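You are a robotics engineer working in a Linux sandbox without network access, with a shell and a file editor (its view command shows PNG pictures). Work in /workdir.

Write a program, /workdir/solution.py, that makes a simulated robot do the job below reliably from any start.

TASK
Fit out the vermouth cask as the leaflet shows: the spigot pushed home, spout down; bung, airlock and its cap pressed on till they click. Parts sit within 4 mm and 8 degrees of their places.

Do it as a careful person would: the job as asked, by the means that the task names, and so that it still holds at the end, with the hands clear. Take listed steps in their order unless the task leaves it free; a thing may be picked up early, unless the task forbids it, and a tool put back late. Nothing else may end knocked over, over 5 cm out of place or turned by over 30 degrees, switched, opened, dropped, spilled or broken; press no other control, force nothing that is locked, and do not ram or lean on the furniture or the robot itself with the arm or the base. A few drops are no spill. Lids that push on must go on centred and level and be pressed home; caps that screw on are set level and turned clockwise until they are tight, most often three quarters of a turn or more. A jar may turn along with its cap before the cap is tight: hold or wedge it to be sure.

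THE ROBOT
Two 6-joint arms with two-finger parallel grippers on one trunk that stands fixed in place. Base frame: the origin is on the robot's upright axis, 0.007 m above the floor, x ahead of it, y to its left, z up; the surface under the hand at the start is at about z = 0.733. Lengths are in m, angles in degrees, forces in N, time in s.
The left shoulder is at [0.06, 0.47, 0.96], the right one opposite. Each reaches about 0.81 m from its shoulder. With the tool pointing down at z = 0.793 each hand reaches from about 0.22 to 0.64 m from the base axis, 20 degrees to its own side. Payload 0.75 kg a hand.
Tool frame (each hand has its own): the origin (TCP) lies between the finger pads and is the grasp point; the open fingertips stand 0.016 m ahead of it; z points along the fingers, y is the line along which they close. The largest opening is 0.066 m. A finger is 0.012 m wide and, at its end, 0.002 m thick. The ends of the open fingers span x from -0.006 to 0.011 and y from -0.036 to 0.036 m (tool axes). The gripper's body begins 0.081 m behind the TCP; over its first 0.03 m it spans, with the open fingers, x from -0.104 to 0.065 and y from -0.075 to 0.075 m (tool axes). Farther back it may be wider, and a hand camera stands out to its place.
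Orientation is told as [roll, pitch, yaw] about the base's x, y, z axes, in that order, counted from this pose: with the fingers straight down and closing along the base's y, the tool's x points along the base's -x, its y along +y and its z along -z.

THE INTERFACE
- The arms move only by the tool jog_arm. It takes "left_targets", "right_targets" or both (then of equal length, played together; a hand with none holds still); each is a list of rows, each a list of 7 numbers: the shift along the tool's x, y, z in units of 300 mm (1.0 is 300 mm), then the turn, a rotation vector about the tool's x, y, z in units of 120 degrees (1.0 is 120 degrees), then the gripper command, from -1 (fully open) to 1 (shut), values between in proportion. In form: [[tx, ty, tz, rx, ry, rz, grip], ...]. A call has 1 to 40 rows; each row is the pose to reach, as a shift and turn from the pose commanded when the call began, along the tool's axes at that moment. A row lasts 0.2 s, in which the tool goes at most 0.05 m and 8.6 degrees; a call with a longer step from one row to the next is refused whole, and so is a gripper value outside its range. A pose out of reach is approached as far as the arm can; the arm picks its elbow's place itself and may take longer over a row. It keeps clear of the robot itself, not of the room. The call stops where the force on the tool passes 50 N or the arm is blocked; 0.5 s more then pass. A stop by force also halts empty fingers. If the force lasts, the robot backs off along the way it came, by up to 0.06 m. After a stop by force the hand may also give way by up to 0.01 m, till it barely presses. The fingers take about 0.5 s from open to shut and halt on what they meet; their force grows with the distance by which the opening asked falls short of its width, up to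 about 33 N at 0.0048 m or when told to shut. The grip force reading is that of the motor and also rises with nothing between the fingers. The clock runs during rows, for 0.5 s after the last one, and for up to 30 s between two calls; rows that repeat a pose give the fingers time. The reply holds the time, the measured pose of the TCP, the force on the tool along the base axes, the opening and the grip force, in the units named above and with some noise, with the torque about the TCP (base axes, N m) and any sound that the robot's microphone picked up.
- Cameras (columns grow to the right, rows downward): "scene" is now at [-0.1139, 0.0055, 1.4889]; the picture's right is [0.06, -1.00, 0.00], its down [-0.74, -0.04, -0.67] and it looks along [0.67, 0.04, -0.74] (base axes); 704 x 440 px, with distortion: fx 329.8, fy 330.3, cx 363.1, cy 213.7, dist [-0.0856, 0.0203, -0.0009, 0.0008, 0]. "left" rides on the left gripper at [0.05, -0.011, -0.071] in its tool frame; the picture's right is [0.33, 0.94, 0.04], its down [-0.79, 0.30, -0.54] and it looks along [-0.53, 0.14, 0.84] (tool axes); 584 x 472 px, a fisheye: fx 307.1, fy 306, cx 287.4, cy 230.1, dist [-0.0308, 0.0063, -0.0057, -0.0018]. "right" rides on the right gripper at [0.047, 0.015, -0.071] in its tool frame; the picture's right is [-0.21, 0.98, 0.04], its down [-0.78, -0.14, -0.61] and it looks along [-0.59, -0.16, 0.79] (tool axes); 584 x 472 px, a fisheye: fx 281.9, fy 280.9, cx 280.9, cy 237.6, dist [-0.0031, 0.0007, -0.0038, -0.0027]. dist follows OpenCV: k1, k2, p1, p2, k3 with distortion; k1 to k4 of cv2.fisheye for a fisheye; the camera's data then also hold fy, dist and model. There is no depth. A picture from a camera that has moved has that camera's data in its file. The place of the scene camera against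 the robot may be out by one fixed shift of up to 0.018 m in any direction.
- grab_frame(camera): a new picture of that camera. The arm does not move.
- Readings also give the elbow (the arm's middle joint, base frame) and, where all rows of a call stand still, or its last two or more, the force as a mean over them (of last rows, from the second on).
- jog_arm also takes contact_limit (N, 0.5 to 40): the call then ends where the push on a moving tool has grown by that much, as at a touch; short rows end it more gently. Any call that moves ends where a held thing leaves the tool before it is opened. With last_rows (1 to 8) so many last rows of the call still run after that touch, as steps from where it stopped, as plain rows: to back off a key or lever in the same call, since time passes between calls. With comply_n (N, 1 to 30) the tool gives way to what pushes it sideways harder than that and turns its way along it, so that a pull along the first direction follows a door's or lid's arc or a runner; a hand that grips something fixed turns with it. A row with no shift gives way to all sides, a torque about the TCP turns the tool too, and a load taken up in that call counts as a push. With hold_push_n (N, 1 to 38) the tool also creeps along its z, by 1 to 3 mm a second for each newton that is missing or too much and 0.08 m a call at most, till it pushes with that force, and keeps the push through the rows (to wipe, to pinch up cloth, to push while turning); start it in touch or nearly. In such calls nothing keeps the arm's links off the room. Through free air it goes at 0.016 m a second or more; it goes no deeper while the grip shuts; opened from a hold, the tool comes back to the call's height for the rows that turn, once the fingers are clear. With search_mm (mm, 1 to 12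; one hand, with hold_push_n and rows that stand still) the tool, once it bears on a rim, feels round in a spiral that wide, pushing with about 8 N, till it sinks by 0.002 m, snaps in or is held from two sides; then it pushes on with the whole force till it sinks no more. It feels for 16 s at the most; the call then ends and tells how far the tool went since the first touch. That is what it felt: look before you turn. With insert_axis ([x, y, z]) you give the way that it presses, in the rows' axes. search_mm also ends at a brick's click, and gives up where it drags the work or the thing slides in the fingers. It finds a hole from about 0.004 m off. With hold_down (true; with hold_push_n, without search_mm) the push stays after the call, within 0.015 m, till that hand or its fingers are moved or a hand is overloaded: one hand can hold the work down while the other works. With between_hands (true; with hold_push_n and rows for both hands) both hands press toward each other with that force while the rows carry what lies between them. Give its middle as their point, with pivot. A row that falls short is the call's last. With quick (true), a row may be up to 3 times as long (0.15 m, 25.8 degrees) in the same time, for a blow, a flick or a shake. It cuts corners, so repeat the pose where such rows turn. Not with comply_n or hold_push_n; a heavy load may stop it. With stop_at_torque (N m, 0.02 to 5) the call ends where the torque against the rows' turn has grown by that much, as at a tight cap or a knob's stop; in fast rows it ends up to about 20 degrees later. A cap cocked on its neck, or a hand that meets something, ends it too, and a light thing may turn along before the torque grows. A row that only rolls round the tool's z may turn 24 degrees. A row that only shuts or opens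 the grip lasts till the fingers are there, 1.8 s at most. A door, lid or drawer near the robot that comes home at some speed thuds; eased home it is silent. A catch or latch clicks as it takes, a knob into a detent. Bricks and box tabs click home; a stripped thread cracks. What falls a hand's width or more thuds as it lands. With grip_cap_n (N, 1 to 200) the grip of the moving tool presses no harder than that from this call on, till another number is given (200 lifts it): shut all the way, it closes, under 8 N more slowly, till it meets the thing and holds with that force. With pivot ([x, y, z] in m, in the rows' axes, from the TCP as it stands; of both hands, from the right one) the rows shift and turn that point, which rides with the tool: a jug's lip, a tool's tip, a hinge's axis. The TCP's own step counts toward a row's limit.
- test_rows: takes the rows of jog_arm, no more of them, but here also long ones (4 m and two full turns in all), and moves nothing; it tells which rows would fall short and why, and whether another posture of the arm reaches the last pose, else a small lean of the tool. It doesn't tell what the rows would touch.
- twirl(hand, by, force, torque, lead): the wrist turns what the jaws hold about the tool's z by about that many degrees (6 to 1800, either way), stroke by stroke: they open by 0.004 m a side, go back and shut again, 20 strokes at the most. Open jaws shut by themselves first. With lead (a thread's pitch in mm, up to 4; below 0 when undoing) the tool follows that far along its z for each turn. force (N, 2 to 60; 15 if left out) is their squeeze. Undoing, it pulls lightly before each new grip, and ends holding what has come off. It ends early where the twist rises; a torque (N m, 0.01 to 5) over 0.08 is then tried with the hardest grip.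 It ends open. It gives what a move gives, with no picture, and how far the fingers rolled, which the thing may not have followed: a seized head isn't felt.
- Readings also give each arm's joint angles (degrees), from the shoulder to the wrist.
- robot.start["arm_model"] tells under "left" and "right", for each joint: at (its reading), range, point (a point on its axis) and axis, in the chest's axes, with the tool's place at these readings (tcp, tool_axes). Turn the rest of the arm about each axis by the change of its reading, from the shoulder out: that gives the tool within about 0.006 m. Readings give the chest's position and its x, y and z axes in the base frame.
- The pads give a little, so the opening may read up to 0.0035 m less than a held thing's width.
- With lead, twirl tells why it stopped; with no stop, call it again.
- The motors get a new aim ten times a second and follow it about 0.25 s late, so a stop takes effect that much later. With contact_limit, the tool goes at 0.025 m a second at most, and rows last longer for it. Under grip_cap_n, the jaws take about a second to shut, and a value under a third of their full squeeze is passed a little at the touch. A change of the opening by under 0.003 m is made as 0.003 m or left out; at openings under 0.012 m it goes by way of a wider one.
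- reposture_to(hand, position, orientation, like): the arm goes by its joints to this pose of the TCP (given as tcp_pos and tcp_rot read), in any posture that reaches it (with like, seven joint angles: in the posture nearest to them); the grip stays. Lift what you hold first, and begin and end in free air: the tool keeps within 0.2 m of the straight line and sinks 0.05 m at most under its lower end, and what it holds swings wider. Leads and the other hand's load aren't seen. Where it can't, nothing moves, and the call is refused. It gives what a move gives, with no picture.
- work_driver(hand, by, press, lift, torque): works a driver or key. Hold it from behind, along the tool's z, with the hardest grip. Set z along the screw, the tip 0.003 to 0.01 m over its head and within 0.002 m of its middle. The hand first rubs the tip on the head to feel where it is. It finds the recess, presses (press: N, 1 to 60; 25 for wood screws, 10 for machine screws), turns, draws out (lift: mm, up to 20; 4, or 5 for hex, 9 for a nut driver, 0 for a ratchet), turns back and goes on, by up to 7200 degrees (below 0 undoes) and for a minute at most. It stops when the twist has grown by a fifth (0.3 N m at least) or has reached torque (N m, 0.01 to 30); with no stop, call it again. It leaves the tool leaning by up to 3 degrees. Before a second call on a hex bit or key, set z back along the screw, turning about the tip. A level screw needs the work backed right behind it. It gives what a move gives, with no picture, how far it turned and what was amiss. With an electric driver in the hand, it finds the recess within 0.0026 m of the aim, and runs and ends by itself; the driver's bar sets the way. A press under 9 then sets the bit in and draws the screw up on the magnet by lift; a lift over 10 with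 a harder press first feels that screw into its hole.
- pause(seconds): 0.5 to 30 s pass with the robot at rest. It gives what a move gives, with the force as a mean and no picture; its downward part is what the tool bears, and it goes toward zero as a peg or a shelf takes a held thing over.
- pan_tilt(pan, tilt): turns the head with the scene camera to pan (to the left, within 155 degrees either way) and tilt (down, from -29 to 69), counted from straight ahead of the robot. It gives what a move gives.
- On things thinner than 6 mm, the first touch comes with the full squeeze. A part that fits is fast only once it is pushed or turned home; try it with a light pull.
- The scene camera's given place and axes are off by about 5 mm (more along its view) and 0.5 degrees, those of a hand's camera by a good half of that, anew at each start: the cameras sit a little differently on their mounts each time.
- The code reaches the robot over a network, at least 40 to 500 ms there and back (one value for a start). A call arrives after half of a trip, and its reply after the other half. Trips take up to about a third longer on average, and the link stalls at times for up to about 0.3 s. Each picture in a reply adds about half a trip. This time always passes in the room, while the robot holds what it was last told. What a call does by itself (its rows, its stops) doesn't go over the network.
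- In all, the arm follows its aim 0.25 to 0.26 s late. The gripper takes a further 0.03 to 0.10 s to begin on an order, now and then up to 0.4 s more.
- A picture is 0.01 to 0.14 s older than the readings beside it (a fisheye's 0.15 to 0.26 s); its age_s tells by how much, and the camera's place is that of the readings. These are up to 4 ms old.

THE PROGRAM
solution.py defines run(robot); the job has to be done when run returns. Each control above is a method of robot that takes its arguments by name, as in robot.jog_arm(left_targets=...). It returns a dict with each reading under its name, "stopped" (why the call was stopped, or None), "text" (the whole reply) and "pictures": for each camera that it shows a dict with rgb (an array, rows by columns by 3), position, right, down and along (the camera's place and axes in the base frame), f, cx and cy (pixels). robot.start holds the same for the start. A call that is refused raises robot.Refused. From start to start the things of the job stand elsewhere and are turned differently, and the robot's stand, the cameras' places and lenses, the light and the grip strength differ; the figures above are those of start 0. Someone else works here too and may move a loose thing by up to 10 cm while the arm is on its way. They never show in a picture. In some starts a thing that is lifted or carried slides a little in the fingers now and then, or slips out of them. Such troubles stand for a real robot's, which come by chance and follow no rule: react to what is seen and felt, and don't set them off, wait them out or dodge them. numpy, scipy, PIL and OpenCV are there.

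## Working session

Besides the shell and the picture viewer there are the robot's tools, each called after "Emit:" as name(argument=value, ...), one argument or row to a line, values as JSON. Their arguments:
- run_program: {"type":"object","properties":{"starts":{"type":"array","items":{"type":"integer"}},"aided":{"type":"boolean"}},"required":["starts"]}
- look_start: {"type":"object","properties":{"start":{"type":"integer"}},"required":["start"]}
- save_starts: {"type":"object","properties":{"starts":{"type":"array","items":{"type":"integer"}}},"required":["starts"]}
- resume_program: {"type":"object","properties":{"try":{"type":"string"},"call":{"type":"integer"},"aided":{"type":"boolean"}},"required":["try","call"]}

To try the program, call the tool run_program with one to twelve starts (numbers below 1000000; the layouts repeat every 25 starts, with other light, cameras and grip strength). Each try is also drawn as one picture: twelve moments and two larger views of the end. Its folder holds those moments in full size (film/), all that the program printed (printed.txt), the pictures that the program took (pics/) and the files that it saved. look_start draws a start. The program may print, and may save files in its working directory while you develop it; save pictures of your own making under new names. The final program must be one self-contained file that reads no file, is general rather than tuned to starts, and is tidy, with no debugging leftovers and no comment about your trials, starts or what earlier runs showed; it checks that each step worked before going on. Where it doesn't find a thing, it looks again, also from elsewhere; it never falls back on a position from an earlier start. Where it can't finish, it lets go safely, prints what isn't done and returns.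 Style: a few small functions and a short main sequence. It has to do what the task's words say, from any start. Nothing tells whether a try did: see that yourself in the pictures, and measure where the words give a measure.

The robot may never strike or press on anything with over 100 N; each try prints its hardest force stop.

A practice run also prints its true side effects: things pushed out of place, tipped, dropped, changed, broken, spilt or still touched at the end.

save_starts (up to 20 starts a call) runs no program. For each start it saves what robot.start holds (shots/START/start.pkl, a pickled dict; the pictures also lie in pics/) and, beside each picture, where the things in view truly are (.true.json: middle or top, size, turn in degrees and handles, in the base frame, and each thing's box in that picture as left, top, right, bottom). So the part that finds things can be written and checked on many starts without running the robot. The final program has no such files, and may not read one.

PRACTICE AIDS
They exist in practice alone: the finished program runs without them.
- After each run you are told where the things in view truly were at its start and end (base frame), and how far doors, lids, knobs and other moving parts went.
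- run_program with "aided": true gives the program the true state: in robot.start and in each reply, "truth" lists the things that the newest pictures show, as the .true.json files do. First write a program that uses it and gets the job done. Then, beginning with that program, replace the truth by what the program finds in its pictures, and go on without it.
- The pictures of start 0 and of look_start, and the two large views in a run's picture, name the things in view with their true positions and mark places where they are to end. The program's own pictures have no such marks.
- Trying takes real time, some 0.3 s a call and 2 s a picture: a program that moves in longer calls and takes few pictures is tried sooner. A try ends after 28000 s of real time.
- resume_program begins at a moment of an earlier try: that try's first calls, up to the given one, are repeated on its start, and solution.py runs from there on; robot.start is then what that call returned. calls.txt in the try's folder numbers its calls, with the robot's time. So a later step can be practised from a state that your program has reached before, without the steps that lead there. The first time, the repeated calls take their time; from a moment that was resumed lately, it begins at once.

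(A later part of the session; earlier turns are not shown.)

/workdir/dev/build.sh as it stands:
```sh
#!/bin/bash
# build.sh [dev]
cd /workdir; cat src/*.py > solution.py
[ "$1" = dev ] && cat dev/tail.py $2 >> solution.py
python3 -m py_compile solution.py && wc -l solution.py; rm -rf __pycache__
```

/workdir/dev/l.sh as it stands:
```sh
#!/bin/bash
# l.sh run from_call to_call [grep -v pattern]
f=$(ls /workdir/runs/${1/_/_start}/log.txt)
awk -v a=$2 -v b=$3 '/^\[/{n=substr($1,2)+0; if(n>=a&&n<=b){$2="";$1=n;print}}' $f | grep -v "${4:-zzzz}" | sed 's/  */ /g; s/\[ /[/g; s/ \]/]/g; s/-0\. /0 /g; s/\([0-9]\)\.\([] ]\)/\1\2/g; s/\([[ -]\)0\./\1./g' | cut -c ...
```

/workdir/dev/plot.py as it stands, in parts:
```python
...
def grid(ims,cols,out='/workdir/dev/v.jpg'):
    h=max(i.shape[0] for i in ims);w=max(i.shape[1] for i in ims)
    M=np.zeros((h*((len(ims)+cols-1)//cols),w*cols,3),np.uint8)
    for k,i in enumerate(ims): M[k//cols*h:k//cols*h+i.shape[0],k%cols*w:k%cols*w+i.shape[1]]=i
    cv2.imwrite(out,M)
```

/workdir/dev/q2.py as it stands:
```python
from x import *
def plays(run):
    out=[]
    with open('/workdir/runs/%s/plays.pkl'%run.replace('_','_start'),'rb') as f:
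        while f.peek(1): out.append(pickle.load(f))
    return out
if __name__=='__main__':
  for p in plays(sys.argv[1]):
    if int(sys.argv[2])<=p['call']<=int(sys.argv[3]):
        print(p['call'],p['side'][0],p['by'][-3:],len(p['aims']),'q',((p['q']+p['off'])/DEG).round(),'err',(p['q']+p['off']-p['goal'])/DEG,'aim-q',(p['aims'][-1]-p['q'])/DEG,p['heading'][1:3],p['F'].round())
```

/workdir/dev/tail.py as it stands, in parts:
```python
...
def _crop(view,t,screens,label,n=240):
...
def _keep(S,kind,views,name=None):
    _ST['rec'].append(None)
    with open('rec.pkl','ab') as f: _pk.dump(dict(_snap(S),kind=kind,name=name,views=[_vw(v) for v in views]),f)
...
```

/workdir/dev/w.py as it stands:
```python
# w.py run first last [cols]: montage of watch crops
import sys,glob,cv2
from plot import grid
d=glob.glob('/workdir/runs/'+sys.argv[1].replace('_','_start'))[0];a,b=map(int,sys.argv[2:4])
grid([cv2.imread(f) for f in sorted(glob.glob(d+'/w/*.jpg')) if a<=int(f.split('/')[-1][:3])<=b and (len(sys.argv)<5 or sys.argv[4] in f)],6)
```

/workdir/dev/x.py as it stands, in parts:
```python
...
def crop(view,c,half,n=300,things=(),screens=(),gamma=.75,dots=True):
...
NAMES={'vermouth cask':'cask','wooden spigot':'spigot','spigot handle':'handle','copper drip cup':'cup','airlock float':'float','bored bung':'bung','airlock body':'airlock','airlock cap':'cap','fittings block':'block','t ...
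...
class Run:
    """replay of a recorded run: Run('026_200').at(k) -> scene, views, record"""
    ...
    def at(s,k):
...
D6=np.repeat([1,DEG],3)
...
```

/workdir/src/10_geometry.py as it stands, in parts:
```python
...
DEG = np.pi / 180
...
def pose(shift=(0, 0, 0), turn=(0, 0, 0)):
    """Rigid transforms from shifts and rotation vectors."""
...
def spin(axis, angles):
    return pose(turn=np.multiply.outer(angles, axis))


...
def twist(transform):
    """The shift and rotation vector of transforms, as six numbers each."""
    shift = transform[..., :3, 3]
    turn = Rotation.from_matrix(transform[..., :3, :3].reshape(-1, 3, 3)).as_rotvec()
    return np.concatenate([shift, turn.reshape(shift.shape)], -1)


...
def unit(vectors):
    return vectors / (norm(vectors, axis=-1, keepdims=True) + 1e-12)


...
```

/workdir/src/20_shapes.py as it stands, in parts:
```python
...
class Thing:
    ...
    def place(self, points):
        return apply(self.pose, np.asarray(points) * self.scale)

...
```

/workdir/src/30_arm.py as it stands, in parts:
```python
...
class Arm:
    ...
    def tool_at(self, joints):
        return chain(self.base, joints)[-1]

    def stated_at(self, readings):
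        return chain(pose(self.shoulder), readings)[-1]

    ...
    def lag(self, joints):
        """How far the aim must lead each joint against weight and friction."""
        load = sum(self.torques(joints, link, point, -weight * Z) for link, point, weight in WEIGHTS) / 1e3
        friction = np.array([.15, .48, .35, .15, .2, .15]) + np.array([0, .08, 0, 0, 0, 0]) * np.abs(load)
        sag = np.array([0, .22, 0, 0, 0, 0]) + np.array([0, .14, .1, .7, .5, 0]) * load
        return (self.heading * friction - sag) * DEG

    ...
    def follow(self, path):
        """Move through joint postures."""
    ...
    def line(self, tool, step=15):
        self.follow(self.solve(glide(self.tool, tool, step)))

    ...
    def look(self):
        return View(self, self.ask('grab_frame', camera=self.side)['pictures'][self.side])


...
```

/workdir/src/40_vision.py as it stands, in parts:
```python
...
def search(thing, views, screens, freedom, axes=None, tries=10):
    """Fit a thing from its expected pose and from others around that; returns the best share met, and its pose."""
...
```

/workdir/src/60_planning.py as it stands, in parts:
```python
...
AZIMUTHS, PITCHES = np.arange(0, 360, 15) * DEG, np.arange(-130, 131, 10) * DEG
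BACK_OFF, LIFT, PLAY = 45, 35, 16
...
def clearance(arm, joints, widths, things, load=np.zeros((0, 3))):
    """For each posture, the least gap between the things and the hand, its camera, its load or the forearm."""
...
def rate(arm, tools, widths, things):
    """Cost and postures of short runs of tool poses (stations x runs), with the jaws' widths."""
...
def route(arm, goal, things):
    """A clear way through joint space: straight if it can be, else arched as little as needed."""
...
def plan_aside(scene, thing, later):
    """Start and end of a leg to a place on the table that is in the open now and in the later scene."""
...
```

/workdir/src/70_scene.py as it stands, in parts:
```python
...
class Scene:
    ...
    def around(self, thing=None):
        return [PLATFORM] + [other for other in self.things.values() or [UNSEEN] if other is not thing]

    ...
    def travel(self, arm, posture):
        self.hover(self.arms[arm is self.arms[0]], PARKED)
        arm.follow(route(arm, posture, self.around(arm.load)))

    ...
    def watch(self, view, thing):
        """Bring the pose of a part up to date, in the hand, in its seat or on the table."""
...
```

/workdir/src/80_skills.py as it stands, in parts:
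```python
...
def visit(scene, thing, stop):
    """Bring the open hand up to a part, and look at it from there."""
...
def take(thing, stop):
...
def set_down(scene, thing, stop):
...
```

```bash
cd /workdir/dev && cat > q3.py <<'E'
from q2 import *
S,_,_=Run('029_221').at(92);a=S.arms[1]
for p in plays('029_221'):
    if 386<=p['call']<=408 and p['side']=='right':
        a.heading=p['heading'];q=p['q']+p['off']
        real=a.stated_at(p['q']+a.lag(q));bel=a.stated_at(p['aims'][-1])
        print(p['call'],twist(inv(bel)@real)/D6,(real-bel)[:3,3],a.tool_at(q)[:3,3],a.tool_at(p['goal'])[:3,3])
E
python3 q3.py; sed -n 395,409p ../runs/029_start221/calls.txt; python3 w.py 029_221 85 92
```

```text
386 [-0.4  0.3 -0.6  0.1  0.2 -0.1] [-0.4 -0.2  0.6] [ 380.2  167.7 1065.9] [ 380.6  167.9 1065.3]
387 [-4.9  0.4 -1.9  0.  -0.6 -0.1] [-0.3  0.5  5.2] [ 380.6  168.8 1060.5] [ 380.8  168.  1055.3]
389 [-3.7 -0.1 -2.   0.1 -0.4  0.1] [-0.  -0.2  4.2] [ 380.6  168.5 1073.4] [ 380.5  168.6 1069.2]
391 [-2.5  0.1 -1.1  0.1 -0.   0. ] [-0.1  0.1  2.7] [ 380.6  168.2 1067.9] [ 380.6  168.  1065.2]
392 [-1.5  0.1 -0.1  0.1 -0.2 -0.2] [0.1 0.5 1.5] [ 380.8  168.6 1066.6] [ 380.6  168.  1065.2]
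393 [-1.5  0.1 -0.2  0.1 -0.2 -0.2] [0.1 0.4 1.5] [ 380.8  168.5 1066.6] [ 380.6  168.  1065.2]
394 [-1.5  0.1 -0.2  0.1 -0.2 -0.2] [0.1 0.4 1.5] [ 380.8  168.5 1066.6] [ 380.6  168.  1065.2]
395 [-4.8 -0.6 -1.9 -0.  -0.6  0. ] [ 0.5 -0.   5.1] [ 381.4  168.4 1060.3] [ 380.8  168.1 1055.2]
397 [-9.  -2.1 -2.5  0.4 -1.7  0.1] [2.4 0.5 9.3] [ 382.7  167.  1031.6] [ 380.2  166.2 1022.4]
398 [-8.9 -2.2 -2.5  0.1 -1.7  0. ] [2.6 0.7 9.1] [ 382.7  167.  1031.5] [ 380.2  166.2 1022.4]
399 [-8.9 -2.  -2.5  0.2 -1.7 -0.1] [2.4 0.7 9.1] [ 382.6  167.  1031.5] [ 380.2  166.2 1022.4]
400 [-8.6 -1.7 -2.7  0.1 -1.6 -0.2] [2.  0.6 8.9] [ 382.1  166.9 1031.3] [ 380.2  166.2 1022.4]
401 [-8.6 -1.8 -2.8  0.1 -1.5 -0.1] [2.1 0.5 8.9] [ 382.2  166.8 1031.3] [ 380.2  166.2 1022.4]
402 [-9.3 -2.3 -2.6  0.2 -1.7 -0.3] [2.8 0.7 9.5] [ 382.9  167.  1031.9] [ 380.2  166.2 1022.4]
403 [-9.1 -2.2 -2.4  0.2 -1.9 -0.3] [2.7 0.8 9.2] [ 382.9  167.1 1031.6] [ 380.2  166.2 1022.4]
404 [ 4.3  1.5  0.1 -0.1 -2.9 -0.2] [-2.  -0.7 -4.1] [ 361.9  130.4 1047.3] [ 363.9  131.3 1051.1]
408 [ 0.7 -1.3 28.5 -2.5 -1.8  0.2] [ -0.3  -0.9 -28.5] [ 259.  -421.3 1041.6] [ 260. -420. 1070.]
395 941.7 s jog_arm
396 942.0 s grab_frame
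397 946.2 s jog_arm
398 947.6 s jog_arm
399 949.0 s jog_arm
400 950.4 s jog_arm
401 951.8 s jog_arm
402 953.7 s jog_arm
403 956.1 s jog_arm
404 958.7 s jog_arm
405 959.0 s grab_frame
406 961.6 s jog_arm
407 965.6 s jog_arm
408 969.6 s jog_arm
409 970.6 s reposture_to
```

View /workdir/dev/v.jpg

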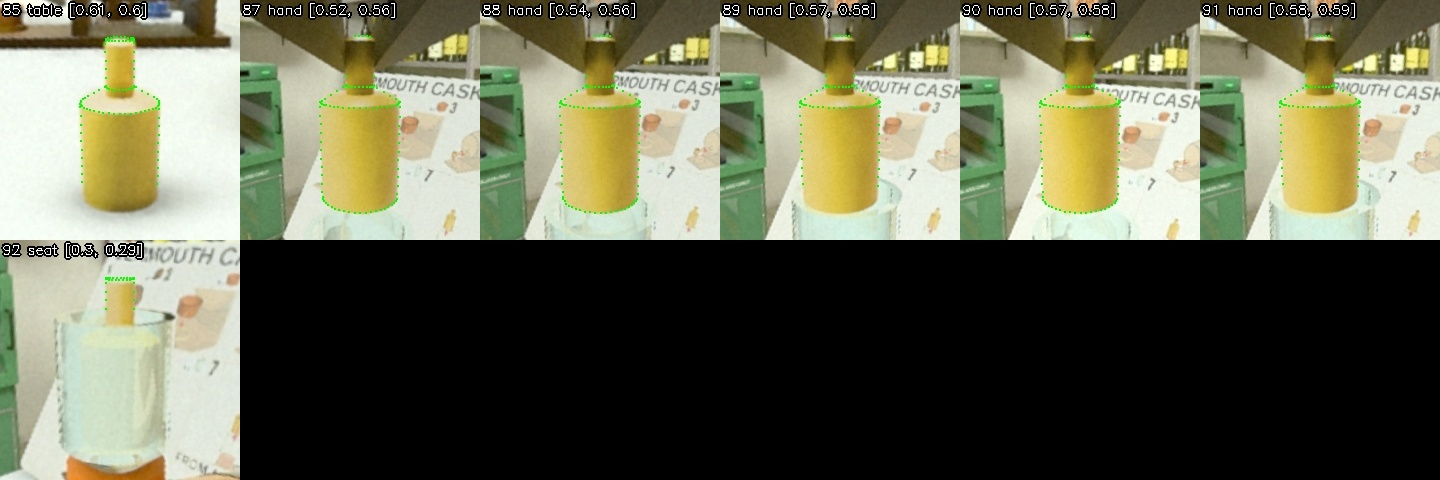

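```bash
cd /workdir && grep -n "VISIT.*float" runs/029_start223/log.txt | head -1; W=150 dev/l.sh 029_223 225 700 "cask" | cut -c1-150 | sed "s/\['_run_code', '<module>', 'run', 'assemble',//" | head -120
```

```text
120:[223 464s] VISIT#53 float right cost 2.2 tilt 50 h 47 w 8.6 at [ 376. -322.  745.] q [  -2.   21.  126. -117.  -59.   39.]
229 watch#54 float table [.51, .49] [1.2 .3 -1.4 0 0 .2]
233 settle 3 [-.4 1.1 .2 -.1 -.1 0] F [-.9 1.2 -10.1]
234 width 7.3
235 INSERT#55 float right cost 4.9 tilt 50 h 47 w 8.6 at [507 51 955] q [50 38 45 -6 47 8]
238 watch#56 float hand [.54, .58] [-.1 1 .3 -.3 -.2 .4] misfit [-1.9 -.3 54.5 -.2 .2 0]
240 watch#57 float hand [.53, .58] [-.3 .5 .2 0 -.1 0] misfit [.3 -.2 44.6 -.1 .1 0]
244 settle 4 [1.5 1 .4 -.1 .2 .2] F [-20.5 -23 -8.9]
246 watch#58 float hand [.45, .47] [-.3 -.2 0 .2 0 -.3] misfit [.1 .6 32.1 .3 -.1 .1]
251 settle 4 [-1.7 -1.4 -.6 .2 -.4 -0] F [-14.6 -19.6 -3.6]
255 SETBACK the float is not where it should be ['assemble', 'fit_parts', 'carry', 'insert', 'push_home', 'inspect', 'watch']
255 watch#59 float seat [.29, .25] [0 0 0 0 0 -0] misfit [-1 1.6 2.7 .1 .4 -.1]
301 survey#60
301 STOCK#61 missing []
301 VISIT#62 cap left cost 1.2 tilt 40 h 21 w 30.2 at [330 169 744] q [-29 25 121 -63 44 -51]
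306 watch#63 cap table [.79, .79] [-1 -.1 1.1 -.3 .1 -.5]
310 settle 3 [-.6 1.1 .6 -.3 -.1 -.2] F [-7.3 4.3 -.3]
311 width 24.9
312 INSERT#64 cap left cost 2.1 tilt 40 h 21 w 30.2 at [507 51 987] q [-39 25 68 -17 50 -152]
315 watch#65 cap hand [.74, .75] [.6 0 .5 -.1 .3 -0] misfit [.5 .2 23.6 -.1 0 -.2]
317 watch#66 cap hand [.74, .73] [.3 0 .2 0 .1 0] misfit [1.1 .6 15.3 0 -.2 -.2]
319 settle 2 [1.1 -1 -.1 .1 .2 0] F [9.8 -7.4 3.8]
321 watch#67 cap hand [.72, .76] [-.1 0 -.1 -.1 -.4 -.1] misfit [2.5 1.9 7.4 .1 -1 .2]
323 watch#68 cap hand [.74, .74] [-.3 -.1 -.2 0 -.3 -0] misfit [.1 -.1 11.7 -.2 .4 .1]
327 settle 4 [-1.3 .8 2.4 0 -.1 -.1] F [18.4 -16.4 2.5]
329 watch#69 cap hand [.65, .72] [.2 .1 .2 -.1 -.6 -.1] misfit [1.1 .2 6.3 0 -.5 -.2]
331 watch#70 cap hand [.67, .72] [-.1 .1 0 0 -.5 -0] misfit [.5 1.5 12.4 0 .3 .2]
332 settle 1 [1.2 -.5 -.6 .3 .1 .1] F [11.2 -10.2 4.8]
334 watch#71 cap hand [.71, .73] [.3 -.6 .1 0 -.2 0] misfit [3 2 7.4 .1 -.7 .1]
336 watch#72 cap hand [.7, .73] [-.1 .1 -.2 0 -.3 -0] misfit [-1 1.2 9.2 -.3 .5 -.2]
340 settle 4 [-1.4 -.2 1.6 0 -.2 .1] F [3.4 -2.8 -5.7]
342 watch#73 cap hand [.64, .69] [-.1 .4 0 -.1 -.5 -.1] misfit [0 1 5.3 -.1 0 .2]
344 watch#74 cap hand [.66, .69] [-.2 -.3 -.2 0 -.5 0] misfit [0 -.9 12 -.1 .5 -.1]
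348 settle 4 [.2 -1 1.7 .1 -.2 .3] F [19 -15.1 2.6]
350 watch#75 cap hand [.67, .68] [.3 .1 .2 -.1 -.2 -.1] misfit [.3 0 6.4 .4 -.2 -.1]
352 watch#76 cap hand [.68, .69] [-.2 -.1 -.1 0 -.2 -0] misfit [1.1 -.5 13.9 .2 0 -.2]
356 settle 4 [-1.2 1.1 1.7 -.2 -.2 .2] F [-4.7 3.1 -5.9]
358 watch#77 cap hand [.6, .7] [0 -.2 -.1 -.1 -.5 -.1] misfit [4.3 -.7 6.9 .3 -.5 -.3]
358 SETBACK the cap does not go in  'fit_parts', 'carry', 'insert']
359 SET_DOWN#78 cap left cost 1.2 tilt 40 h 21 w 30.2 at [330 169 744] q [-29 25 121 -63 44 -51]
362 watch#79 cap hand [.62, .68] [-.3 0 -.2 -.1 -.5 -.1]
363 settle 1 [.4 -.9 .1 .2 .1 .2] F [2.4 -2.5 4.8]
368 watch#80 cap table [.79, .77] [.5 -.2 -.6 0 .5 -.2]
413 survey#81
413 STOCK#82 missing []
413 VISIT#83 float left cost 4.6 tilt 20 h 47 w 8.6 at [510 51 957] q [-44 42 36 0 81 2]
418 watch#84 float seat [.53, .5] [.5 -.1 -1.4 -.4 -.6 .3] misfit [-1.1 2 .1 -.1 0 .3]
420 settle 1 [-.2 .6 .1 -.2 -.1 -.1] F [3.9 -4.9 8.8]
421 width 7.3
422 watch#85 float hand [.33, .46] [3.1 .7 -5.3 -.4 -3.6 .6] misfit [-2.3 .2 4 3.5 .6 -.2]
422 SETBACK the way is out of reach  'fit_parts', 'correct', 'push_home', 'line', 'solve']
470 survey#86
470 STOCK#87 missing []
470 VISIT#88 float left cost 4.0 tilt 23 h 47 w 8.6 at [510 51 958] q [-44 42 36 0 81 2]
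475 watch#89 float seat [.55, .47] [-.5 -.4 .1 .2 -.2 -0] misfit [-2.1 1.1 3.2 3 .8 -.1]
477 settle 1 [-.5 .3 1.1 0 0 -0] F [.6 -2.2 5]
478 width 7.3
479 watch#90 float hand [.45, .47] [-.1 -.1 .1 -.3 .1 .1] misfit [-2.3 1.1 3.2 2.9 1.1 -.1]
484 settle 4 [-1.4 1 -2.2 0 -.7 -0] F [20.3 -19.3 12.6]
488 watch#91 float seat [.51, .43] [-.2 -.6 -.7 1.1 .5 .5] misfit [-1.3 .5 2.9 1.7 .5 .5]
488 VISIT#92 float left cost 4.0 tilt 22 h 47 w 8.6 at [508 51 958] q [-44 42 37 0 81 2]
491 watch#93 float seat [.53, .44] [0 -.1 .4 .6 .2 -.3] misfit [-1.3 .4 3.2 2.3 .7 .2]
494 settle 2 [-.2 .6 1 0 -.2 0] F [23.2 -22.6 7.7]
495 width 7.3
496 watch#94 float hand [.44, .48] [-.4 .2 0 -.4 1.7 -0] misfit [-1.7 -.7 3.3 .5 1 .4]
501 settle 4 [-1.3 -.1 -1.8 0 0 .2] F [-19.1 19.9 -7.2]
505 watch#95 float seat [.56, .48] [.4 .9 -3.1 -.1 0 .4] misfit [.4 1.4 .1 -.1 .1 .3]
505 VISIT#96 cap left cost 1.2 tilt 40 h 21 w 30.2 at [329 167 744] q [-29 28 113 -52 53 -49]
509 watch#97 cap table [.81, .8] [-.9 -.5 1.4 -1 -.1 -.5]
513 settle 3 [-.2 -.7 .6 .1 0 0] F [3.8 -1.6 -.6]
514 width 24.8
515 INSERT#98 cap left cost 2.1 tilt 40 h 21 w 30.2 at [507 51 987] q [-39 25 69 -18 50 -151]
518 watch#99 cap hand [.7, .75] [.3 0 .6 -.1 .2 -0] misfit [.5 .1 22.1 .1 -.3 -.3]
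520 watch#100 cap hand [.75, .74] [0 -.3 .1 0 .1 -0] misfit [1 .1 13.6 .1 -.4 -.3]
521 settle 1 [.2 -.5 .6 -.1 .2 .1] F [2.3 -2.6 7.1]
523 watch#101 cap hand [.49, .68] [-.2 .1 -.6 -.1 -3.5 -.1] misfit [-.2 .6 2.6 .7 2.8 .2]
525 push 6 F [15.2 -13.1 6.8] [-1.3 .4 2.3 -.2 -.2 .1] w 29.3
526 push 12 F [11.7 -10.4 7.9] [-2.9 1.5 2.4 -.1 0 -0] w 29.1
527 TEXT jog_arm ['heard: snap']
527 push 18 F [20.1 -14.8 18] [-5.3 4.3 2 -.1 .4 .3] w 29.3
528 push 0 F [-5.2 5.2 -5.5] [-5 4.2 2.1 0 .4 .3] w 29.3
532 watch#102 cap seat [.37, .69] [4.5 -3.7 -1.8 -.1 -.5 .2] misfit [-.1 .1 .1 -.2 -.1 -.4]
532 VISIT#103 handle left cost 1.1 tilt 10 h 30 w 32.1 at [363 52 818] q [-59 34 80 11 61 115]
538 watch#104 spigot seat [.64, .35] [-.3 .1 2.8 -.2 -1 .8] misfit [-.6 -.1 3 -.1 -1.2 .9]
538 watch#105 handle seat [.34, .37] [1.4 -.9 -1.7 1 .5 30.6] misfit [-.7 -.7 0 0 -.1 32.5]
538 VISIT#106 handle left cost 1.9 tilt 1 h 30 w 32.1 at [361 53 816] q [-55 36 75 1 67 125]
541 watch#107 spigot seat [.65, .34] [.7 .4 -.2 .1 -1.7 1] misfit [.1 .4 2.8 0 -2.9 1.9]
541 watch#108 handle seat [.63, .64] [.6 .6 -1.6 1.8 .9 11.2] misfit [-.2 .3 0 -.2 0 43.6]
543 settle 1 [.4 .9 0 -.1 -.1 -.2] F [2.4 -2.8 6]
544 width 31.5
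545 watch#109 handle hand [.51, .53] [.5 0 .5 0 -.1 0] misfit [-.6 0 -.5 -.1 0 43.6]
548 settle 1 [-1 .4 .7 -.1 .1 0] F [11.5 -18.4 -2.3]
552 watch#110 spigot seat [.78, .32] [-.1 -.2 .8 -.1 -.4 -.8] misfit [0 .2 3.7 -.1 -3.3 1.2]
552 watch#111 handle seat [.64, .65] [-.1 -.1 -.9 -.9 .2 -.1] misfit [-.1 .3 0 0 0 -0]
552 VISIT#112 handle left cost 1.0 tilt 4 h 30 w 32.1 at [360 52 814] q [-56 33 75 3 69 123]
555 watch#113 spigot seat [.77, .38] [-.4 -.1 -.1 .2 -.6 .1] misfit [-.4 .1 3.5 .1 -3.9 1.2]
555 watch#114 handle seat [.69, .65] [0 .3 -1.2 0 .7 -0] misfit [.1 .3 0 -.1 .1 -.3]
557 settle 1 [-.3 .4 -.2 -.1 .1 .1] F [.8 -2.1 5.2]
558 width 31.4
559 SET_DOWN#115 handle left cost .5 tilt 0 h 30 w 32.1 at [385 215 745] q [-39 24 105 0 51 -65]
563 watch#116 handle hand [.57, .65] [-.4 -.1 -.2 .2 -.4 -0]
564 settle 1 [0 .5 -1.2 .4 -.1 .2] F [2.1 -3.1 5.3]
569 watch#117 handle table [.72, .72] [-.1 -.3 .8 -.1 -.1 -.2]
569 VISIT#118 spigot left cost 1.1 tilt 24 h 55 w 18.1 at [440 52 821] q [-59 36 82 22 52 -71]
572 watch#119 spigot seat [.78, .31] [.5 -.1 .9 -.2 1 -1.5] misfit [0 0 4.5 -.1 -2.9 -.3]
575 settle 2 [.4 .7 1 0 .2 -.1] F [-8.2 12.9 1.8]
576 width 16.7
577 watch#120 spigot hand [.73, .73] [0 .3 0 -.3 0 .3] misfit [0 .1 4.4 -.2 -2.9 -.6]
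579 settle 1 [.2 0 .5 0 .1 -0] F [-3.7 5.2 1.1]
583 watch#121 spigot seat [.74, .72] [0 -.1 .4 0 -1.9 .7] misfit [-.6 -.1 .4 0 -1.9 .6]
583 VISIT#122 handle left cost .5 tilt 10 h 30 w 32.1 at [385 215 745] q [-34 27 100 -10 58 -54]
586 watch#123 handle table [.7, .7] [0 -.2 .1 0 0 -.1]
588 settle 1 [-.8 .5 .3 .1 -.2 -.1] F [3.3 -1.2 5.1]
589 width 31.4
590 INSERT#124 handle left cost 1.0 tilt 12 h 30 w 32.1 at [363 52 816] q [-59 30 80 12 63 116]
594 watch#125 spigot seat [.66, .63] [0 .1 -.3 .1 1.7 -.7] misfit [-.6 0 0 0 -.2 -0]
594 watch#126 handle hand [.62, .65] [1.1 1.1 0 .4 -.4 .9] misfit [.1 -.1 28.9 -.1 1.3 -.8]
596 watch#127 spigot seat [.68, .65] [-.3 0 -.1 0 0 .3] misfit [-1 0 0 0 -.2 .3]
596 watch#128 handle hand [.65, .65] [.2 .2 0 -.1 .2 -.2] misfit [.2 .1 22.6 -.3 .3 -.1]
599 settle 3 [-.3 0 .7 .1 -.1 .2] F [-4.2 6.2 -5.1]
601 watch#129 spigot seat [.69, .62] [0 0 -.1 0 0 .6] misfit [-1 .1 -.1 .1 -.2 .9]
```

```bash
cd /workdir/dev && cat > tr.py <<'E'
# tr.py run [names]: changes of the true poses over a run
from x import *
R=Run(sys.argv[1]);names=sys.argv[2].split(',');last={};lo,hi=map(int,sys.argv[3:5]) if len(sys.argv)>3 else (0,9999)
for k,r in enumerate(R.rec):
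    for v in r['views']:
        for t in v['pic']['truth'] or []:
            n=NAMES.get(t['name'])
            if n in names:
                s=np.r_[np.array(t['centre'])*1e3,t['yaw'],np.array(t['foot_top_z'])*1e3].round().astype(int)
                if (n not in last or np.abs(s-last[n]).max()>1):
                    last[n]=s
                    if lo<=r['call']<=hi: print(r['call'],'#%d'%k,r['name'],'|',n,*s)
E
python3 tr.py 029_223 cask,handle,spigot,float 150 545
```

```text
238 #56 float | float 508 54 1032 -16 1008 1057
240 #57 float | float 507 53 1022 -16 998 1047
246 #58 float | float 508 52 1010 -16 985 1035
255 #59 float | float 509 52 981 -16 956 1005
422 #85 float | handle 362 53 833 127 813 853
505 #95 float | float 507 51 981 -16 956 1005
532 #102 cap | spigot 394 53 811 -90 788 834
532 #102 cap | handle 359 53 832 133 812 852
545 #109 handle | spigot 394 53 810 -90 786 835
```

```bash
cd /workdir/dev && python3 tr.py 029_223 cask,handle,spigot 0 150; ./l.sh 029_223 100 150 "cask" | cut -c1-140; python3 w.py 029_223 20 45 handle
```

```text
42 #0 None | cask 462 53 838 -91 744 931
42 #0 None | spigot 566 175 756 174 743 770
42 #0 None | handle 448 -117 763 94 744 782
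85 #12 spigot | spigot 354 59 813 -90 789 837
87 #13 spigot | spigot 366 57 814 -91 790 838
90 #14 spigot | spigot 379 58 814 -88 789 839
96 #15 spigot | spigot 396 58 814 -89 788 839
111 #19 spigot | spigot 396 53 811 -91 789 834
124 #23 spigot | handle 361 57 864 90 844 884
126 #25 spigot | handle 361 54 859 89 840 878
131 #27 spigot | handle 362 52 846 89 827 866
139 #29 spigot | handle 361 53 833 90 813 852
100 watch#17 spigot seat [.7, .64] [-.1 .1 .3 1.1 .4 -1.3] misfit [-1 -.4 .4 .6 -1.5 -42.9]
102 settle 1 [-.1 .7 -.3 0 -.2 -.2] F [1.1 -4.9 4.8]
103 width 16.8
104 watch#18 spigot hand [.72, .72] [.3 .4 -.3 .4 -.4 .3] misfit [-.6 -.5 .8 .1 -1.9 -42.7]
107 settle 1 [.9 -.4 .3 -.1 .3 0] F [7.8 -16 -6.7]
111 watch#19 spigot seat [.77, .7] [-.1 .4 -.4 .1 -1.9 .1] misfit [-.9 -.2 .2 .1 -1.6 -0]
111 VISIT#20 handle right cost .7 tilt 20 h 30 w 32.1 at [449 -118 745] q [47 35 88 -20 44 -124]
118 watch#21 handle table [.72, .72] [.2 .2 .3 0 0 .1]
120 settle 1 [.2 1.3 .3 .1 -.1 -0] F [-12.3 -11.8 5.5]
121 width 31.4
122 INSERT#22 handle right cost 1.3 tilt 22 h 30 w 32.1 at [362 52 815] q [67 52 44 -21 77 -109]
124 watch#23 spigot seat [.59, .59] [.9 .1 -.1 .1 1.5 1.6] misfit [-.1 0 .1 .2 -.1 1.6]
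124 watch#24 handle hand [.52, .56] [-.3 1.1 1.8 -.9 .8 -.5] misfit [.6 -2.4 27.4 -.9 2.4 -.3]
126 watch#25 spigot seat [.61, .59] [.1 -.2 .1 -.2 0 -1.3] misfit [.1 -.2 .2 -.1 -.2 .4]
126 watch#26 handle hand [.59, .61] [.2 -.1 0 .1 .2 0] misfit [1 .3 21.1 1.3 -.1 -0]
129 settle 3 [-.1 .1 .6 .3 -.1 -.1] F [12.4 27.3 -2.1]
131 watch#27 spigot seat [.67, .66] [-.3 -.1 -.1 .3 0 -1.2] misfit [-.2 -.3 .1 .2 -.2 -.8]
131 watch#28 handle hand [.64, .66] [-.1 0 -.2 0 .2 -0] misfit [-.1 .5 8.9 1.2 .1 -.1]
135 settle 3 [-.5 .3 .9 0 -.1 -.2] F [15.1 33.1 -2.2]
139 watch#29 spigot seat [.61, .57] [-.1 .1 .1 -.1 -.1 .9] misfit [-.3 -.2 .2 .1 -.2 .1]
139 watch#30 handle seat [.66, .6] [.5 -.7 -.2 .8 .3 1.4] misfit [.6 -.2 0 0 .2 1.7]
139 VISIT#31 bung right cost 2.3 tilt 50 h 21 w 32.5 at [390 -175 744] q [62 40 95 -53 69 -47]
143 watch#32 bung table [.73, .74] [-.3 .5 1.1 0 0 -.1]
145 settle 1 [-.6 .5 -.3 -.1 0 .1] F [.1 2.8 5]
146 width 29.3
147 INSERT#33 bung right cost 2.8 tilt 50 h 21 w 32.5 at [506 51 922] q [46 39 62 20 32 154]
```

View /workdir/dev/v.jpg

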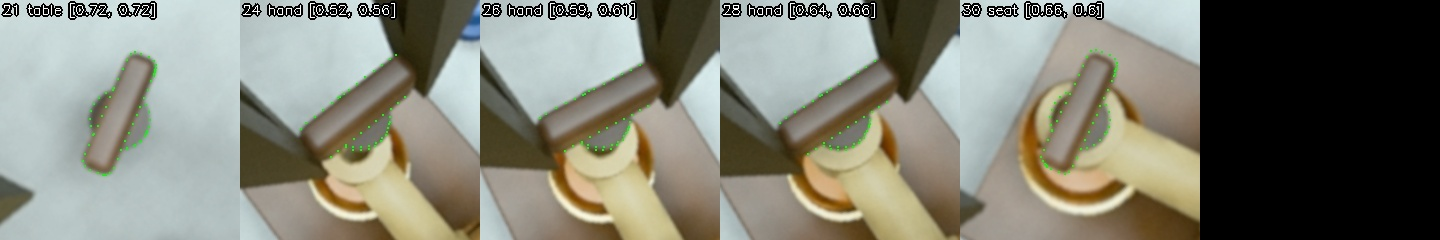

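```bash
cd /workdir
cat > dev/exp2.py <<'E'
def assemble(S):
    for name in ('cap','float'):
        t=S.things[name];start,end=plan_aside(S,t,S);a=start.arm;b=S.arms[a is S.arms[0]]
        visit(S,t,start);take(t,start);a.line(pose(LIFT*Z)@a.tool)
        places=pose((330,60*a.sign,1120),-a.sign*90*DEG*X)@spin(Z,AZIMUTHS)
        c,q=rate(a,[places@inv(a.grasp)],a.width,S.around(t));S.travel(a,q[0,c.argmin()])
        cams=t.pose@spin(Z,AZIMUTHS)@spin(X,20*DEG)@pose(-135*Z)
        cams=(cams[:,None]@spin(Z,AZIMUTHS)).reshape(-1,4,4)
        c,q=rate(b,[cams@inv(b.mount)],66,S.around());b.follow(route(b,q[0,c.argmin()],S.around()))
        v=b.look();_keep(S,'under',[v],name);_crop(v,t,[],name,500)
        set_down(S,t,start)
E
dev/build.sh dev dev/exp2.py
```

```text
1510 solution.py
```

Emit:
run_program(
  starts=[223],
  aided=true,
)

```text
start 223: the program ran to its end; ended at 260 s after 95 calls; force stops 0; side effects: none; picture: runs/033_start223/film.png
truly, at the start (base frame, m): vermouth cask middle [0.462, 0.053, 0.838], turned -91.0 degrees; wooden spigot middle [0.566, 0.175, 0.756], turned 174.0 degrees; spigot handle middle [0.448, -0.117, 0.763], turned 94.0 degrees; copper drip cup middle [0.503, -0.073, 0.757], turned -63.0 degrees; airlock float middle [0.374, -0.32, 0.768], turned 31.0 degrees; bored bung middle [0.389, -0.173, 0.756], turned -1.0 degrees; airlock body middle [0.637, -0.082, 0.762], turned 133.0 degrees; airlock cap middle [0.33, 0.171, 0.756], turned 48.0 degrees; tap rest middle [0.523, 0.294, 0.763], turned -81.0 degrees; fittings block middle [0.526, -0.218, 0.754], turned -84.0 degrees; leaflet middle [0.723, 0.211, 0.871], turned -85.0 degrees
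truly, at the end (base frame, m): vermouth cask middle [0.462, 0.053, 0.838], turned -91.0 degrees; wooden spigot middle [0.566, 0.175, 0.756], turned 174.0 degrees; spigot handle middle [0.448, -0.117, 0.763], turned 94.0 degrees; copper drip cup middle [0.503, -0.073, 0.757], turned -63.0 degrees; airlock float middle [0.373, -0.321, 0.768], turned 31.0 degrees; bored bung middle [0.389, -0.173, 0.756], turned -1.0 degrees; airlock body middle [0.637, -0.082, 0.762], turned 133.0 degrees; airlock cap middle [0.329, 0.168, 0.756], turned 48.0 degrees; tap rest middle [0.523, 0.294, 0.763], turned -81.0 degrees
Not fitted: cup, spigot, handle, bung, airlock, float, cap
capL _ floR _ | fitted 0 | real 256 cpu 52
```

```bash
cd /workdir/dev && cat > q1.py <<'E'
from x import *
R=Run('033_223');ims=[]
for k,r in enumerate(R.rec):
    if r['kind']=='under':
        S,V,r=R.at(k);v=V[0];t=S.things[r['name']];ims.append(crop(v,t.pose[:3,3],30,400,[t],[],gamma=.45))
R=Run('029_223')
for k in (84,85,95,67):
    S,V,r=R.at(k);v=V[0];t=S.things['float'];ims.append(crop(v,t.middle+15*Z,35,400,[S.things['airlock']],[]))
grid(ims,3)
E
python3 q1.py
```

```text
(no output)
```

View /workdir/dev/v.jpg

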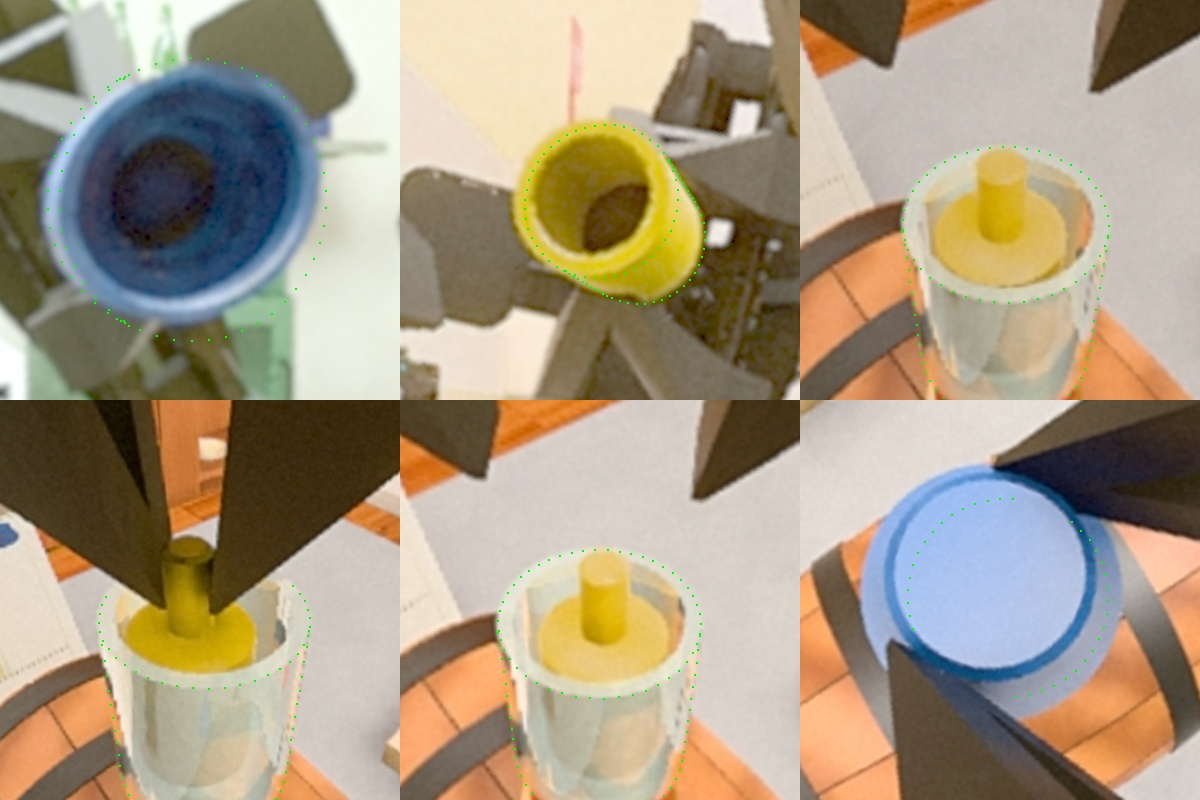

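```bash
cd /workdir/dev && cat > ins.py <<'E'
# ins.py pattern: probes per insertion
import glob,re,sys,collections
out=collections.defaultdict(list)
for f in sorted(sum([glob.glob('/workdir/runs/%s*/log.txt'%p) for p in sys.argv[1:]],[])):
    cur=None
    for l in open(f):
        m=re.search(r'(INSERT|VISIT|SET_DOWN|survey|END)#?\d* ?(\w*)',l)
        if m:
            if cur: out[cur].append('%d(e%s,t%s)'%(n//2,e,t) if n>3 else str(n//2))
            cur=m[2] if m[1]=='INSERT' else None;n=0
            if cur: e=re.findall(r'-?\d+',l.split(' q ')[1])[2];t=re.search(r'tilt (\d+)',l)[1]
        elif cur and re.search(r'watch#\d+ %s hand'%cur,l): n+=1
for k,v in out.items(): print(k,*v)
E
python3 ins.py 026 027 028 029; python3 q2.py 029_223 316 358 | sed 's/  */ /g' | cut -d']' -f1,3- | head -24;  python3 q2.py 029_223 521 529 | sed 's/  */ /g' | cut -d']' -f1,3-
```

```text
cup 2(e68,t20) 1 1 1 1 1 1 6(e92,t10) 6(e92,t10) 6(e92,t10) 1 1 1 1 1
spigot 2(e63,t20) 2(e117,t75) 2(e63,t20) 2(e126,t61) 2(e96,t46) 3(e129,t75) 1 1 1
handle 3(e49,t11) 1 2(e52,t10) 1 2(e122,t10) 1 1 4(e45,t30) 1 1 1
bung 1 1 1 1 1 5(e62,t50)
airlock 1 1 1 1 1 1
float 1 1 0 1 0 0 1 2(e38,t60) 1
cap 1 5(e52,t60) 0 6(e68,t40) 1
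316 l ['insert', 'line', 'follow'] err [ 0.1 0.2 -0.5 -0.2 0.3 0.2] aim-q [-0. -0.6 0.4 -0.1 -0.7 -0. ] [0.8 1. ] [ 3. -2. 7.]
318 l ['settle', 'line', 'follow'] err [ 0.1 0.1 -0.7 -0.1 0.3 0.1] aim-q [-0.1 -1.1 0.6 0. -0.7 -0. ] [0.4 1. ] [ 6. -4. 6.]
319 l ['settle', 'line', 'follow'] err [ 0.1 0.1 -0.2 -0. -0.1 0.1] aim-q [-0.2 -1.7 0.1 0.1 -0.3 -0.1] [-0.2 1. ] [10. -7. 4.]
320 l ['insert', 'line', 'follow'] err [ 0.1 -0.3 -0.1 -0.6 -0.8 0.4] aim-q [-0.3 -0.5 0.1 0.4 0.5 -0.2] [0.5 1. ] [12. -8. 12.]
322 l ['insert', 'line', 'follow'] err [-0. 0.2 0. -0. -0.1 -0.3] aim-q [-0.1 -2.3 -0.8 0.1 0.1 0.1] [-0.7 -1. ] [-3. 4. -8.]
324 l ['settle', 'line', 'follow'] err [-0. 0.2 -0.4 -0.2 0.2 0.3] aim-q [-0.1 -2.7 0.4 -0. -0.6 -0.2] [-1. 1.] [ 16. -14. 3.]
325 l ['settle', 'line', 'follow'] err [-0. 0.2 -0.4 -0.2 0.2 0.4] aim-q [-0.1 -2.7 0.4 0.2 -0.6 -0.5] [-1. 1.] [ 17. -15. 3.]
326 l ['settle', 'line', 'follow'] err [-0.2 0.2 -0.1 0.6 -0.3 -0.4] aim-q [ 0. -2.7 0. -0.5 -0.1 0.3] [-1. 1.] [ 20. -14. 3.]
327 l ['settle', 'line', 'follow'] err [-0.1 0.2 0.2 0.1 -0.3 -0.2] aim-q [ 0.2 -2.7 -0.3 -0.4 0.3 0.3] [-1. 1.] [ 18. -16. 3.]
328 l ['insert', 'line', 'follow'] err [-0. -0.5 0.1 -0.2 -0.6 0.1] aim-q [ 0.2 -1.7 -0.2 -0. 0.2 0. ] [-0.7 1. ] [ 15. -14. 7.]
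330 l ['insert', 'line', 'follow'] err [ 0. -0. 0.4 -0.3 -0.5 0.3] aim-q [ 0.1 -1.6 -1.1 0.3 0.6 -0.5] [-0.2 -1. ] [-7. 6. -7.]
332 l ['settle', 'line', 'follow'] err [-0.1 -0. -0.1 0.3 -0.1 -0.2] aim-q [ 0.2 -1.7 0. -0.6 -0.2 0.4] [-0.4 1. ] [ 11. -10. 5.]
333 l ['insert', 'line', 'follow'] err [ 0. -0.3 -0.4 -0.3 -0.2 0. ] aim-q [ 0.1 0. 0.3 0. -0.1 0.1] [1. 1.] [ 3. -3. 10.]
335 l ['insert', 'line', 'follow'] err [ 0.1 0.4 0. -0.5 -0.1 0.6] aim-q [ 0. -2.9 -0.8 0.6 0.1 -0.7] [-1. -1.] [ 0. -1. -9.]
337 l ['settle', 'line', 'follow'] err [ 0.1 0.2 0.1 -0.2 -0.4 0.3] aim-q [-0.1 -2.7 -0.2 0.3 0. -0.4] [-1. 1.] [ 18. -16. 3.]
338 l ['settle', 'line', 'follow'] err [ 0.1 0.2 0.1 -0.1 -0.3 -0. ] aim-q [-0.2 -2.7 -0.5 0.2 0.4 -0.1] [-1. 0.2] [ 13. -10. -2.]
339 l ['settle', 'line', 'follow'] err [ 0. 0.2 0. 0.1 0. -0.4] aim-q [-0.2 -2.7 -0.6 -0. 0. 0.2] [-1. -0.5] [ 3. -2. -8.]
340 l ['settle', 'line', 'follow'] err [ 0. 0.2 -0. 0.1 0. 0.2] aim-q [-0.2 -2.7 -0.6 -0.1 -0.1 -0. ] [-1. -0.6] [ 3. -3. -6.]
341 l ['insert', 'line', 'follow'] err [-0. -0.1 -0.4 -0. -0. -0.2] aim-q [-0.1 -2. 0.3 -0.2 -0.3 0.4] [-0.6 1. ] [ 16. -12. 6.]
343 l ['insert', 'line', 'follow'] err [ 0.1 0.4 -0.4 -0.1 0.1 0.1] aim-q [-0.2 -2.8 -0.4 0.2 -0.1 -0.3] [-1. -1.] [ 0. 0. -9.]
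345 l ['settle', 'line', 'follow'] err [ 0. 0.4 -0.5 0.3 0.2 0. ] aim-q [-0.1 -2.9 0.5 -0.5 -0.6 0.1] [-1. 1.] [ 18. -14. 2.]
346 l ['settle', 'line', 'follow'] err [ 0. 0.4 -0.5 0.3 0.2 0. ] aim-q [-0.1 -2.9 0.5 -0.5 -0.6 0.1] [-1. 1.] [ 19. -15. 3.]
347 l ['settle', 'line', 'follow'] err [ 0. 0.4 -0.5 0.3 0.2 0. ] aim-q [-0.1 -2.9 0.5 -0.5 -0.6 0. ] [-1. 1.] [ 19. -15. 3.]
348 l ['settle', 'line', 'follow'] err [ 0. 0.4 -0.5 0.3 0.2 0. ] aim-q [-0.2 -2.9 0.5 -0.5 -0.6 0. ] [-1. 1.] [ 19. -15. 3.]
521 l ['settle', 'line', 'follow'] err [ 0.1 0.1 -0. -0.3 -0.2 0.4] aim-q [-0.1 -0.3 -0.1 0.2 -0.2 -0.5] [1. 1.] [ 2. -3. 7.]
522 l ['insert', 'line', 'follow'] err [ 0. -0.1 0.2 -0.4 -0.6 0.2] aim-q [-0.1 -0.1 -0.2 0.2 0.3 -0.1] [1. 1.] [ 5. -4. 9.]
524 l ['push_home', 'line', 'follow'] err [ 0.1 -0.2 -0.2 -0.1 0.1 0.2] aim-q [ 0.1 -2.3 0.1 -0.2 -0.5 -0.1] [-1. 1.] [ 15. -13. 4.]
525 l ['push_home', 'press', 'push'] err [ 0.1 -0.4 0.4 -0.4 -0.1 0.2] aim-q [ 0. -1.2 0.2 0.4 0.6 -0.1] [-1. 1.] [ 15. -13. 7.]
526 l ['push_home', 'press', 'push'] err [ 0.3 -0.6 0.5 -0.3 0.2 0.3] aim-q [-0. -0.3 0.7 0.5 1.1 -0.2] [-1. 1.] [ 12. -10. 8.]
527 l ['push_home', 'press', 'push'] err [ 0.5 -0.8 0.8 -0.1 0.6 0.1] aim-q [-0.3 0.7 1.1 0.6 1.6 0. ] [-1. 1.] [ 20. -15. 18.]
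528 l ['push_home', 'press', 'push'] err [ 0.5 -0.9 0.8 0. 0.5 0. ] aim-q [-0.3 -1.6 -0.9 -0.3 -0.8 0.1] [-1. 1.] [-5. 5. -6.]
529 l ['push_home', 'let_go', 'set_grip'] err [ 0.4 -0.8 0.6 0. 0.2 0.1] aim-q [-0.2 -1.6 -0.6 -0.3 -0.5 0.1] [-1. 1.] [-7. 6. -5.]
```

```bash
cd /workdir/dev && cat > q4.py <<'E'
# lateral error of the believed part-to-seat offset at insertion
from x import *
for d in sorted(sum([glob.glob('/workdir/runs/%s*/rec.pkl'%p) for p in sys.argv[1:]],[])):
    R=Run(d.split('/')[-2]);tr=lambda r:{NAMES.get(t['name']):np.array(t['centre'])*1e3 for v in r['views'] for t in v['pic']['truth'] or []}
    for n in('bung','cap'):
        home=[tr(r) for r in R.rec if r['kind']=='watch' and 'bung' in r['snapped'] and 'bung' in tr(r) and 'cask' in tr(r)]
        if not home: continue
        off=np.mean([h['bung']-h['cask'] for h in home],0);E=[];E2=[];Zs=[]
        for k,r in enumerate(R.rec[:-1]):
            if r['kind']=='watch' and r['name']==n and any(a['load']==n for a in r['arms']):
                T=tr(r)
                if 'cask' not in T or n not in T or norm((T[n]-T['cask']-off)[:2])>10: continue
                S,V,_=R.at(k);t=S.things[n];S.watch(V[0],t);c=S.things['cask']
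                E.append((t.middle-c.place(197.5*Z))-(T[n]-T['cask']-off));ray=unit(t.middle-V[0].eye);Zs.append(c.pose[2,3]-S.things['table'].pose[2,3]);tilt=c.pose[:2,2]/DEG
        if E: print(R.name,n,V[0].arm.side[0],len(E),'err',np.mean(E,0),'sd',np.std(E,0),'ray',ray,'cask dz %.1f'%np.mean(Zs),tilt)
E
python3 q4.py 027 028 029
```

```text
027_208 bung l 3 err [0.4 0.9 1.4] sd [0.3 0.1 0.3] ray [-0.3 -0.1 -0.9] cask dz -0.1 [-0.2  0. ]
027_208 cap l 3 err [-0.4  0.7  0.8] sd [0.3 0.1 0.2] ray [-0.1 -0.1 -1. ] cask dz -0.6 [-0.1 -0. ]
027_212 bung r 3 err [0.8 0.5 1. ] sd [0.2 0.3 0.4] ray [-0.1  0.2 -1. ] cask dz -0.2 [ 0. -0.]
029_211 bung r 3 err [-0.1 -0.5  1.2] sd [0.4 0.3 0.3] ray [ 0.1  0.4 -0.9] cask dz -0.5 [ 0.1 -0.1]
029_211 cap r 11 err [-0.8 -1.2  0.5] sd [0.4 0.5 0.4] ray [ 0.6  0.8 -0. ] cask dz -0.6 [-0.1  0. ]
029_221 bung l 3 err [1.  0.2 1.4] sd [0.3 0.2 0.4] ray [-0.3 -0.1 -0.9] cask dz -0.2 [-0.1  0. ]
029_223 bung r 11 err [-0.4 -0.2  1.1] sd [0.4 0.6 0.4] ray [ 0.1  0.4 -0.9] cask dz 0.1 [-0.  0.]
029_223 cap l 16 err [-0.4  0.1 -0.2] sd [0.5 0.6 0.3] ray [-0.1 -0.1 -1. ] cask dz -0.2 [-0.1  0. ]
```

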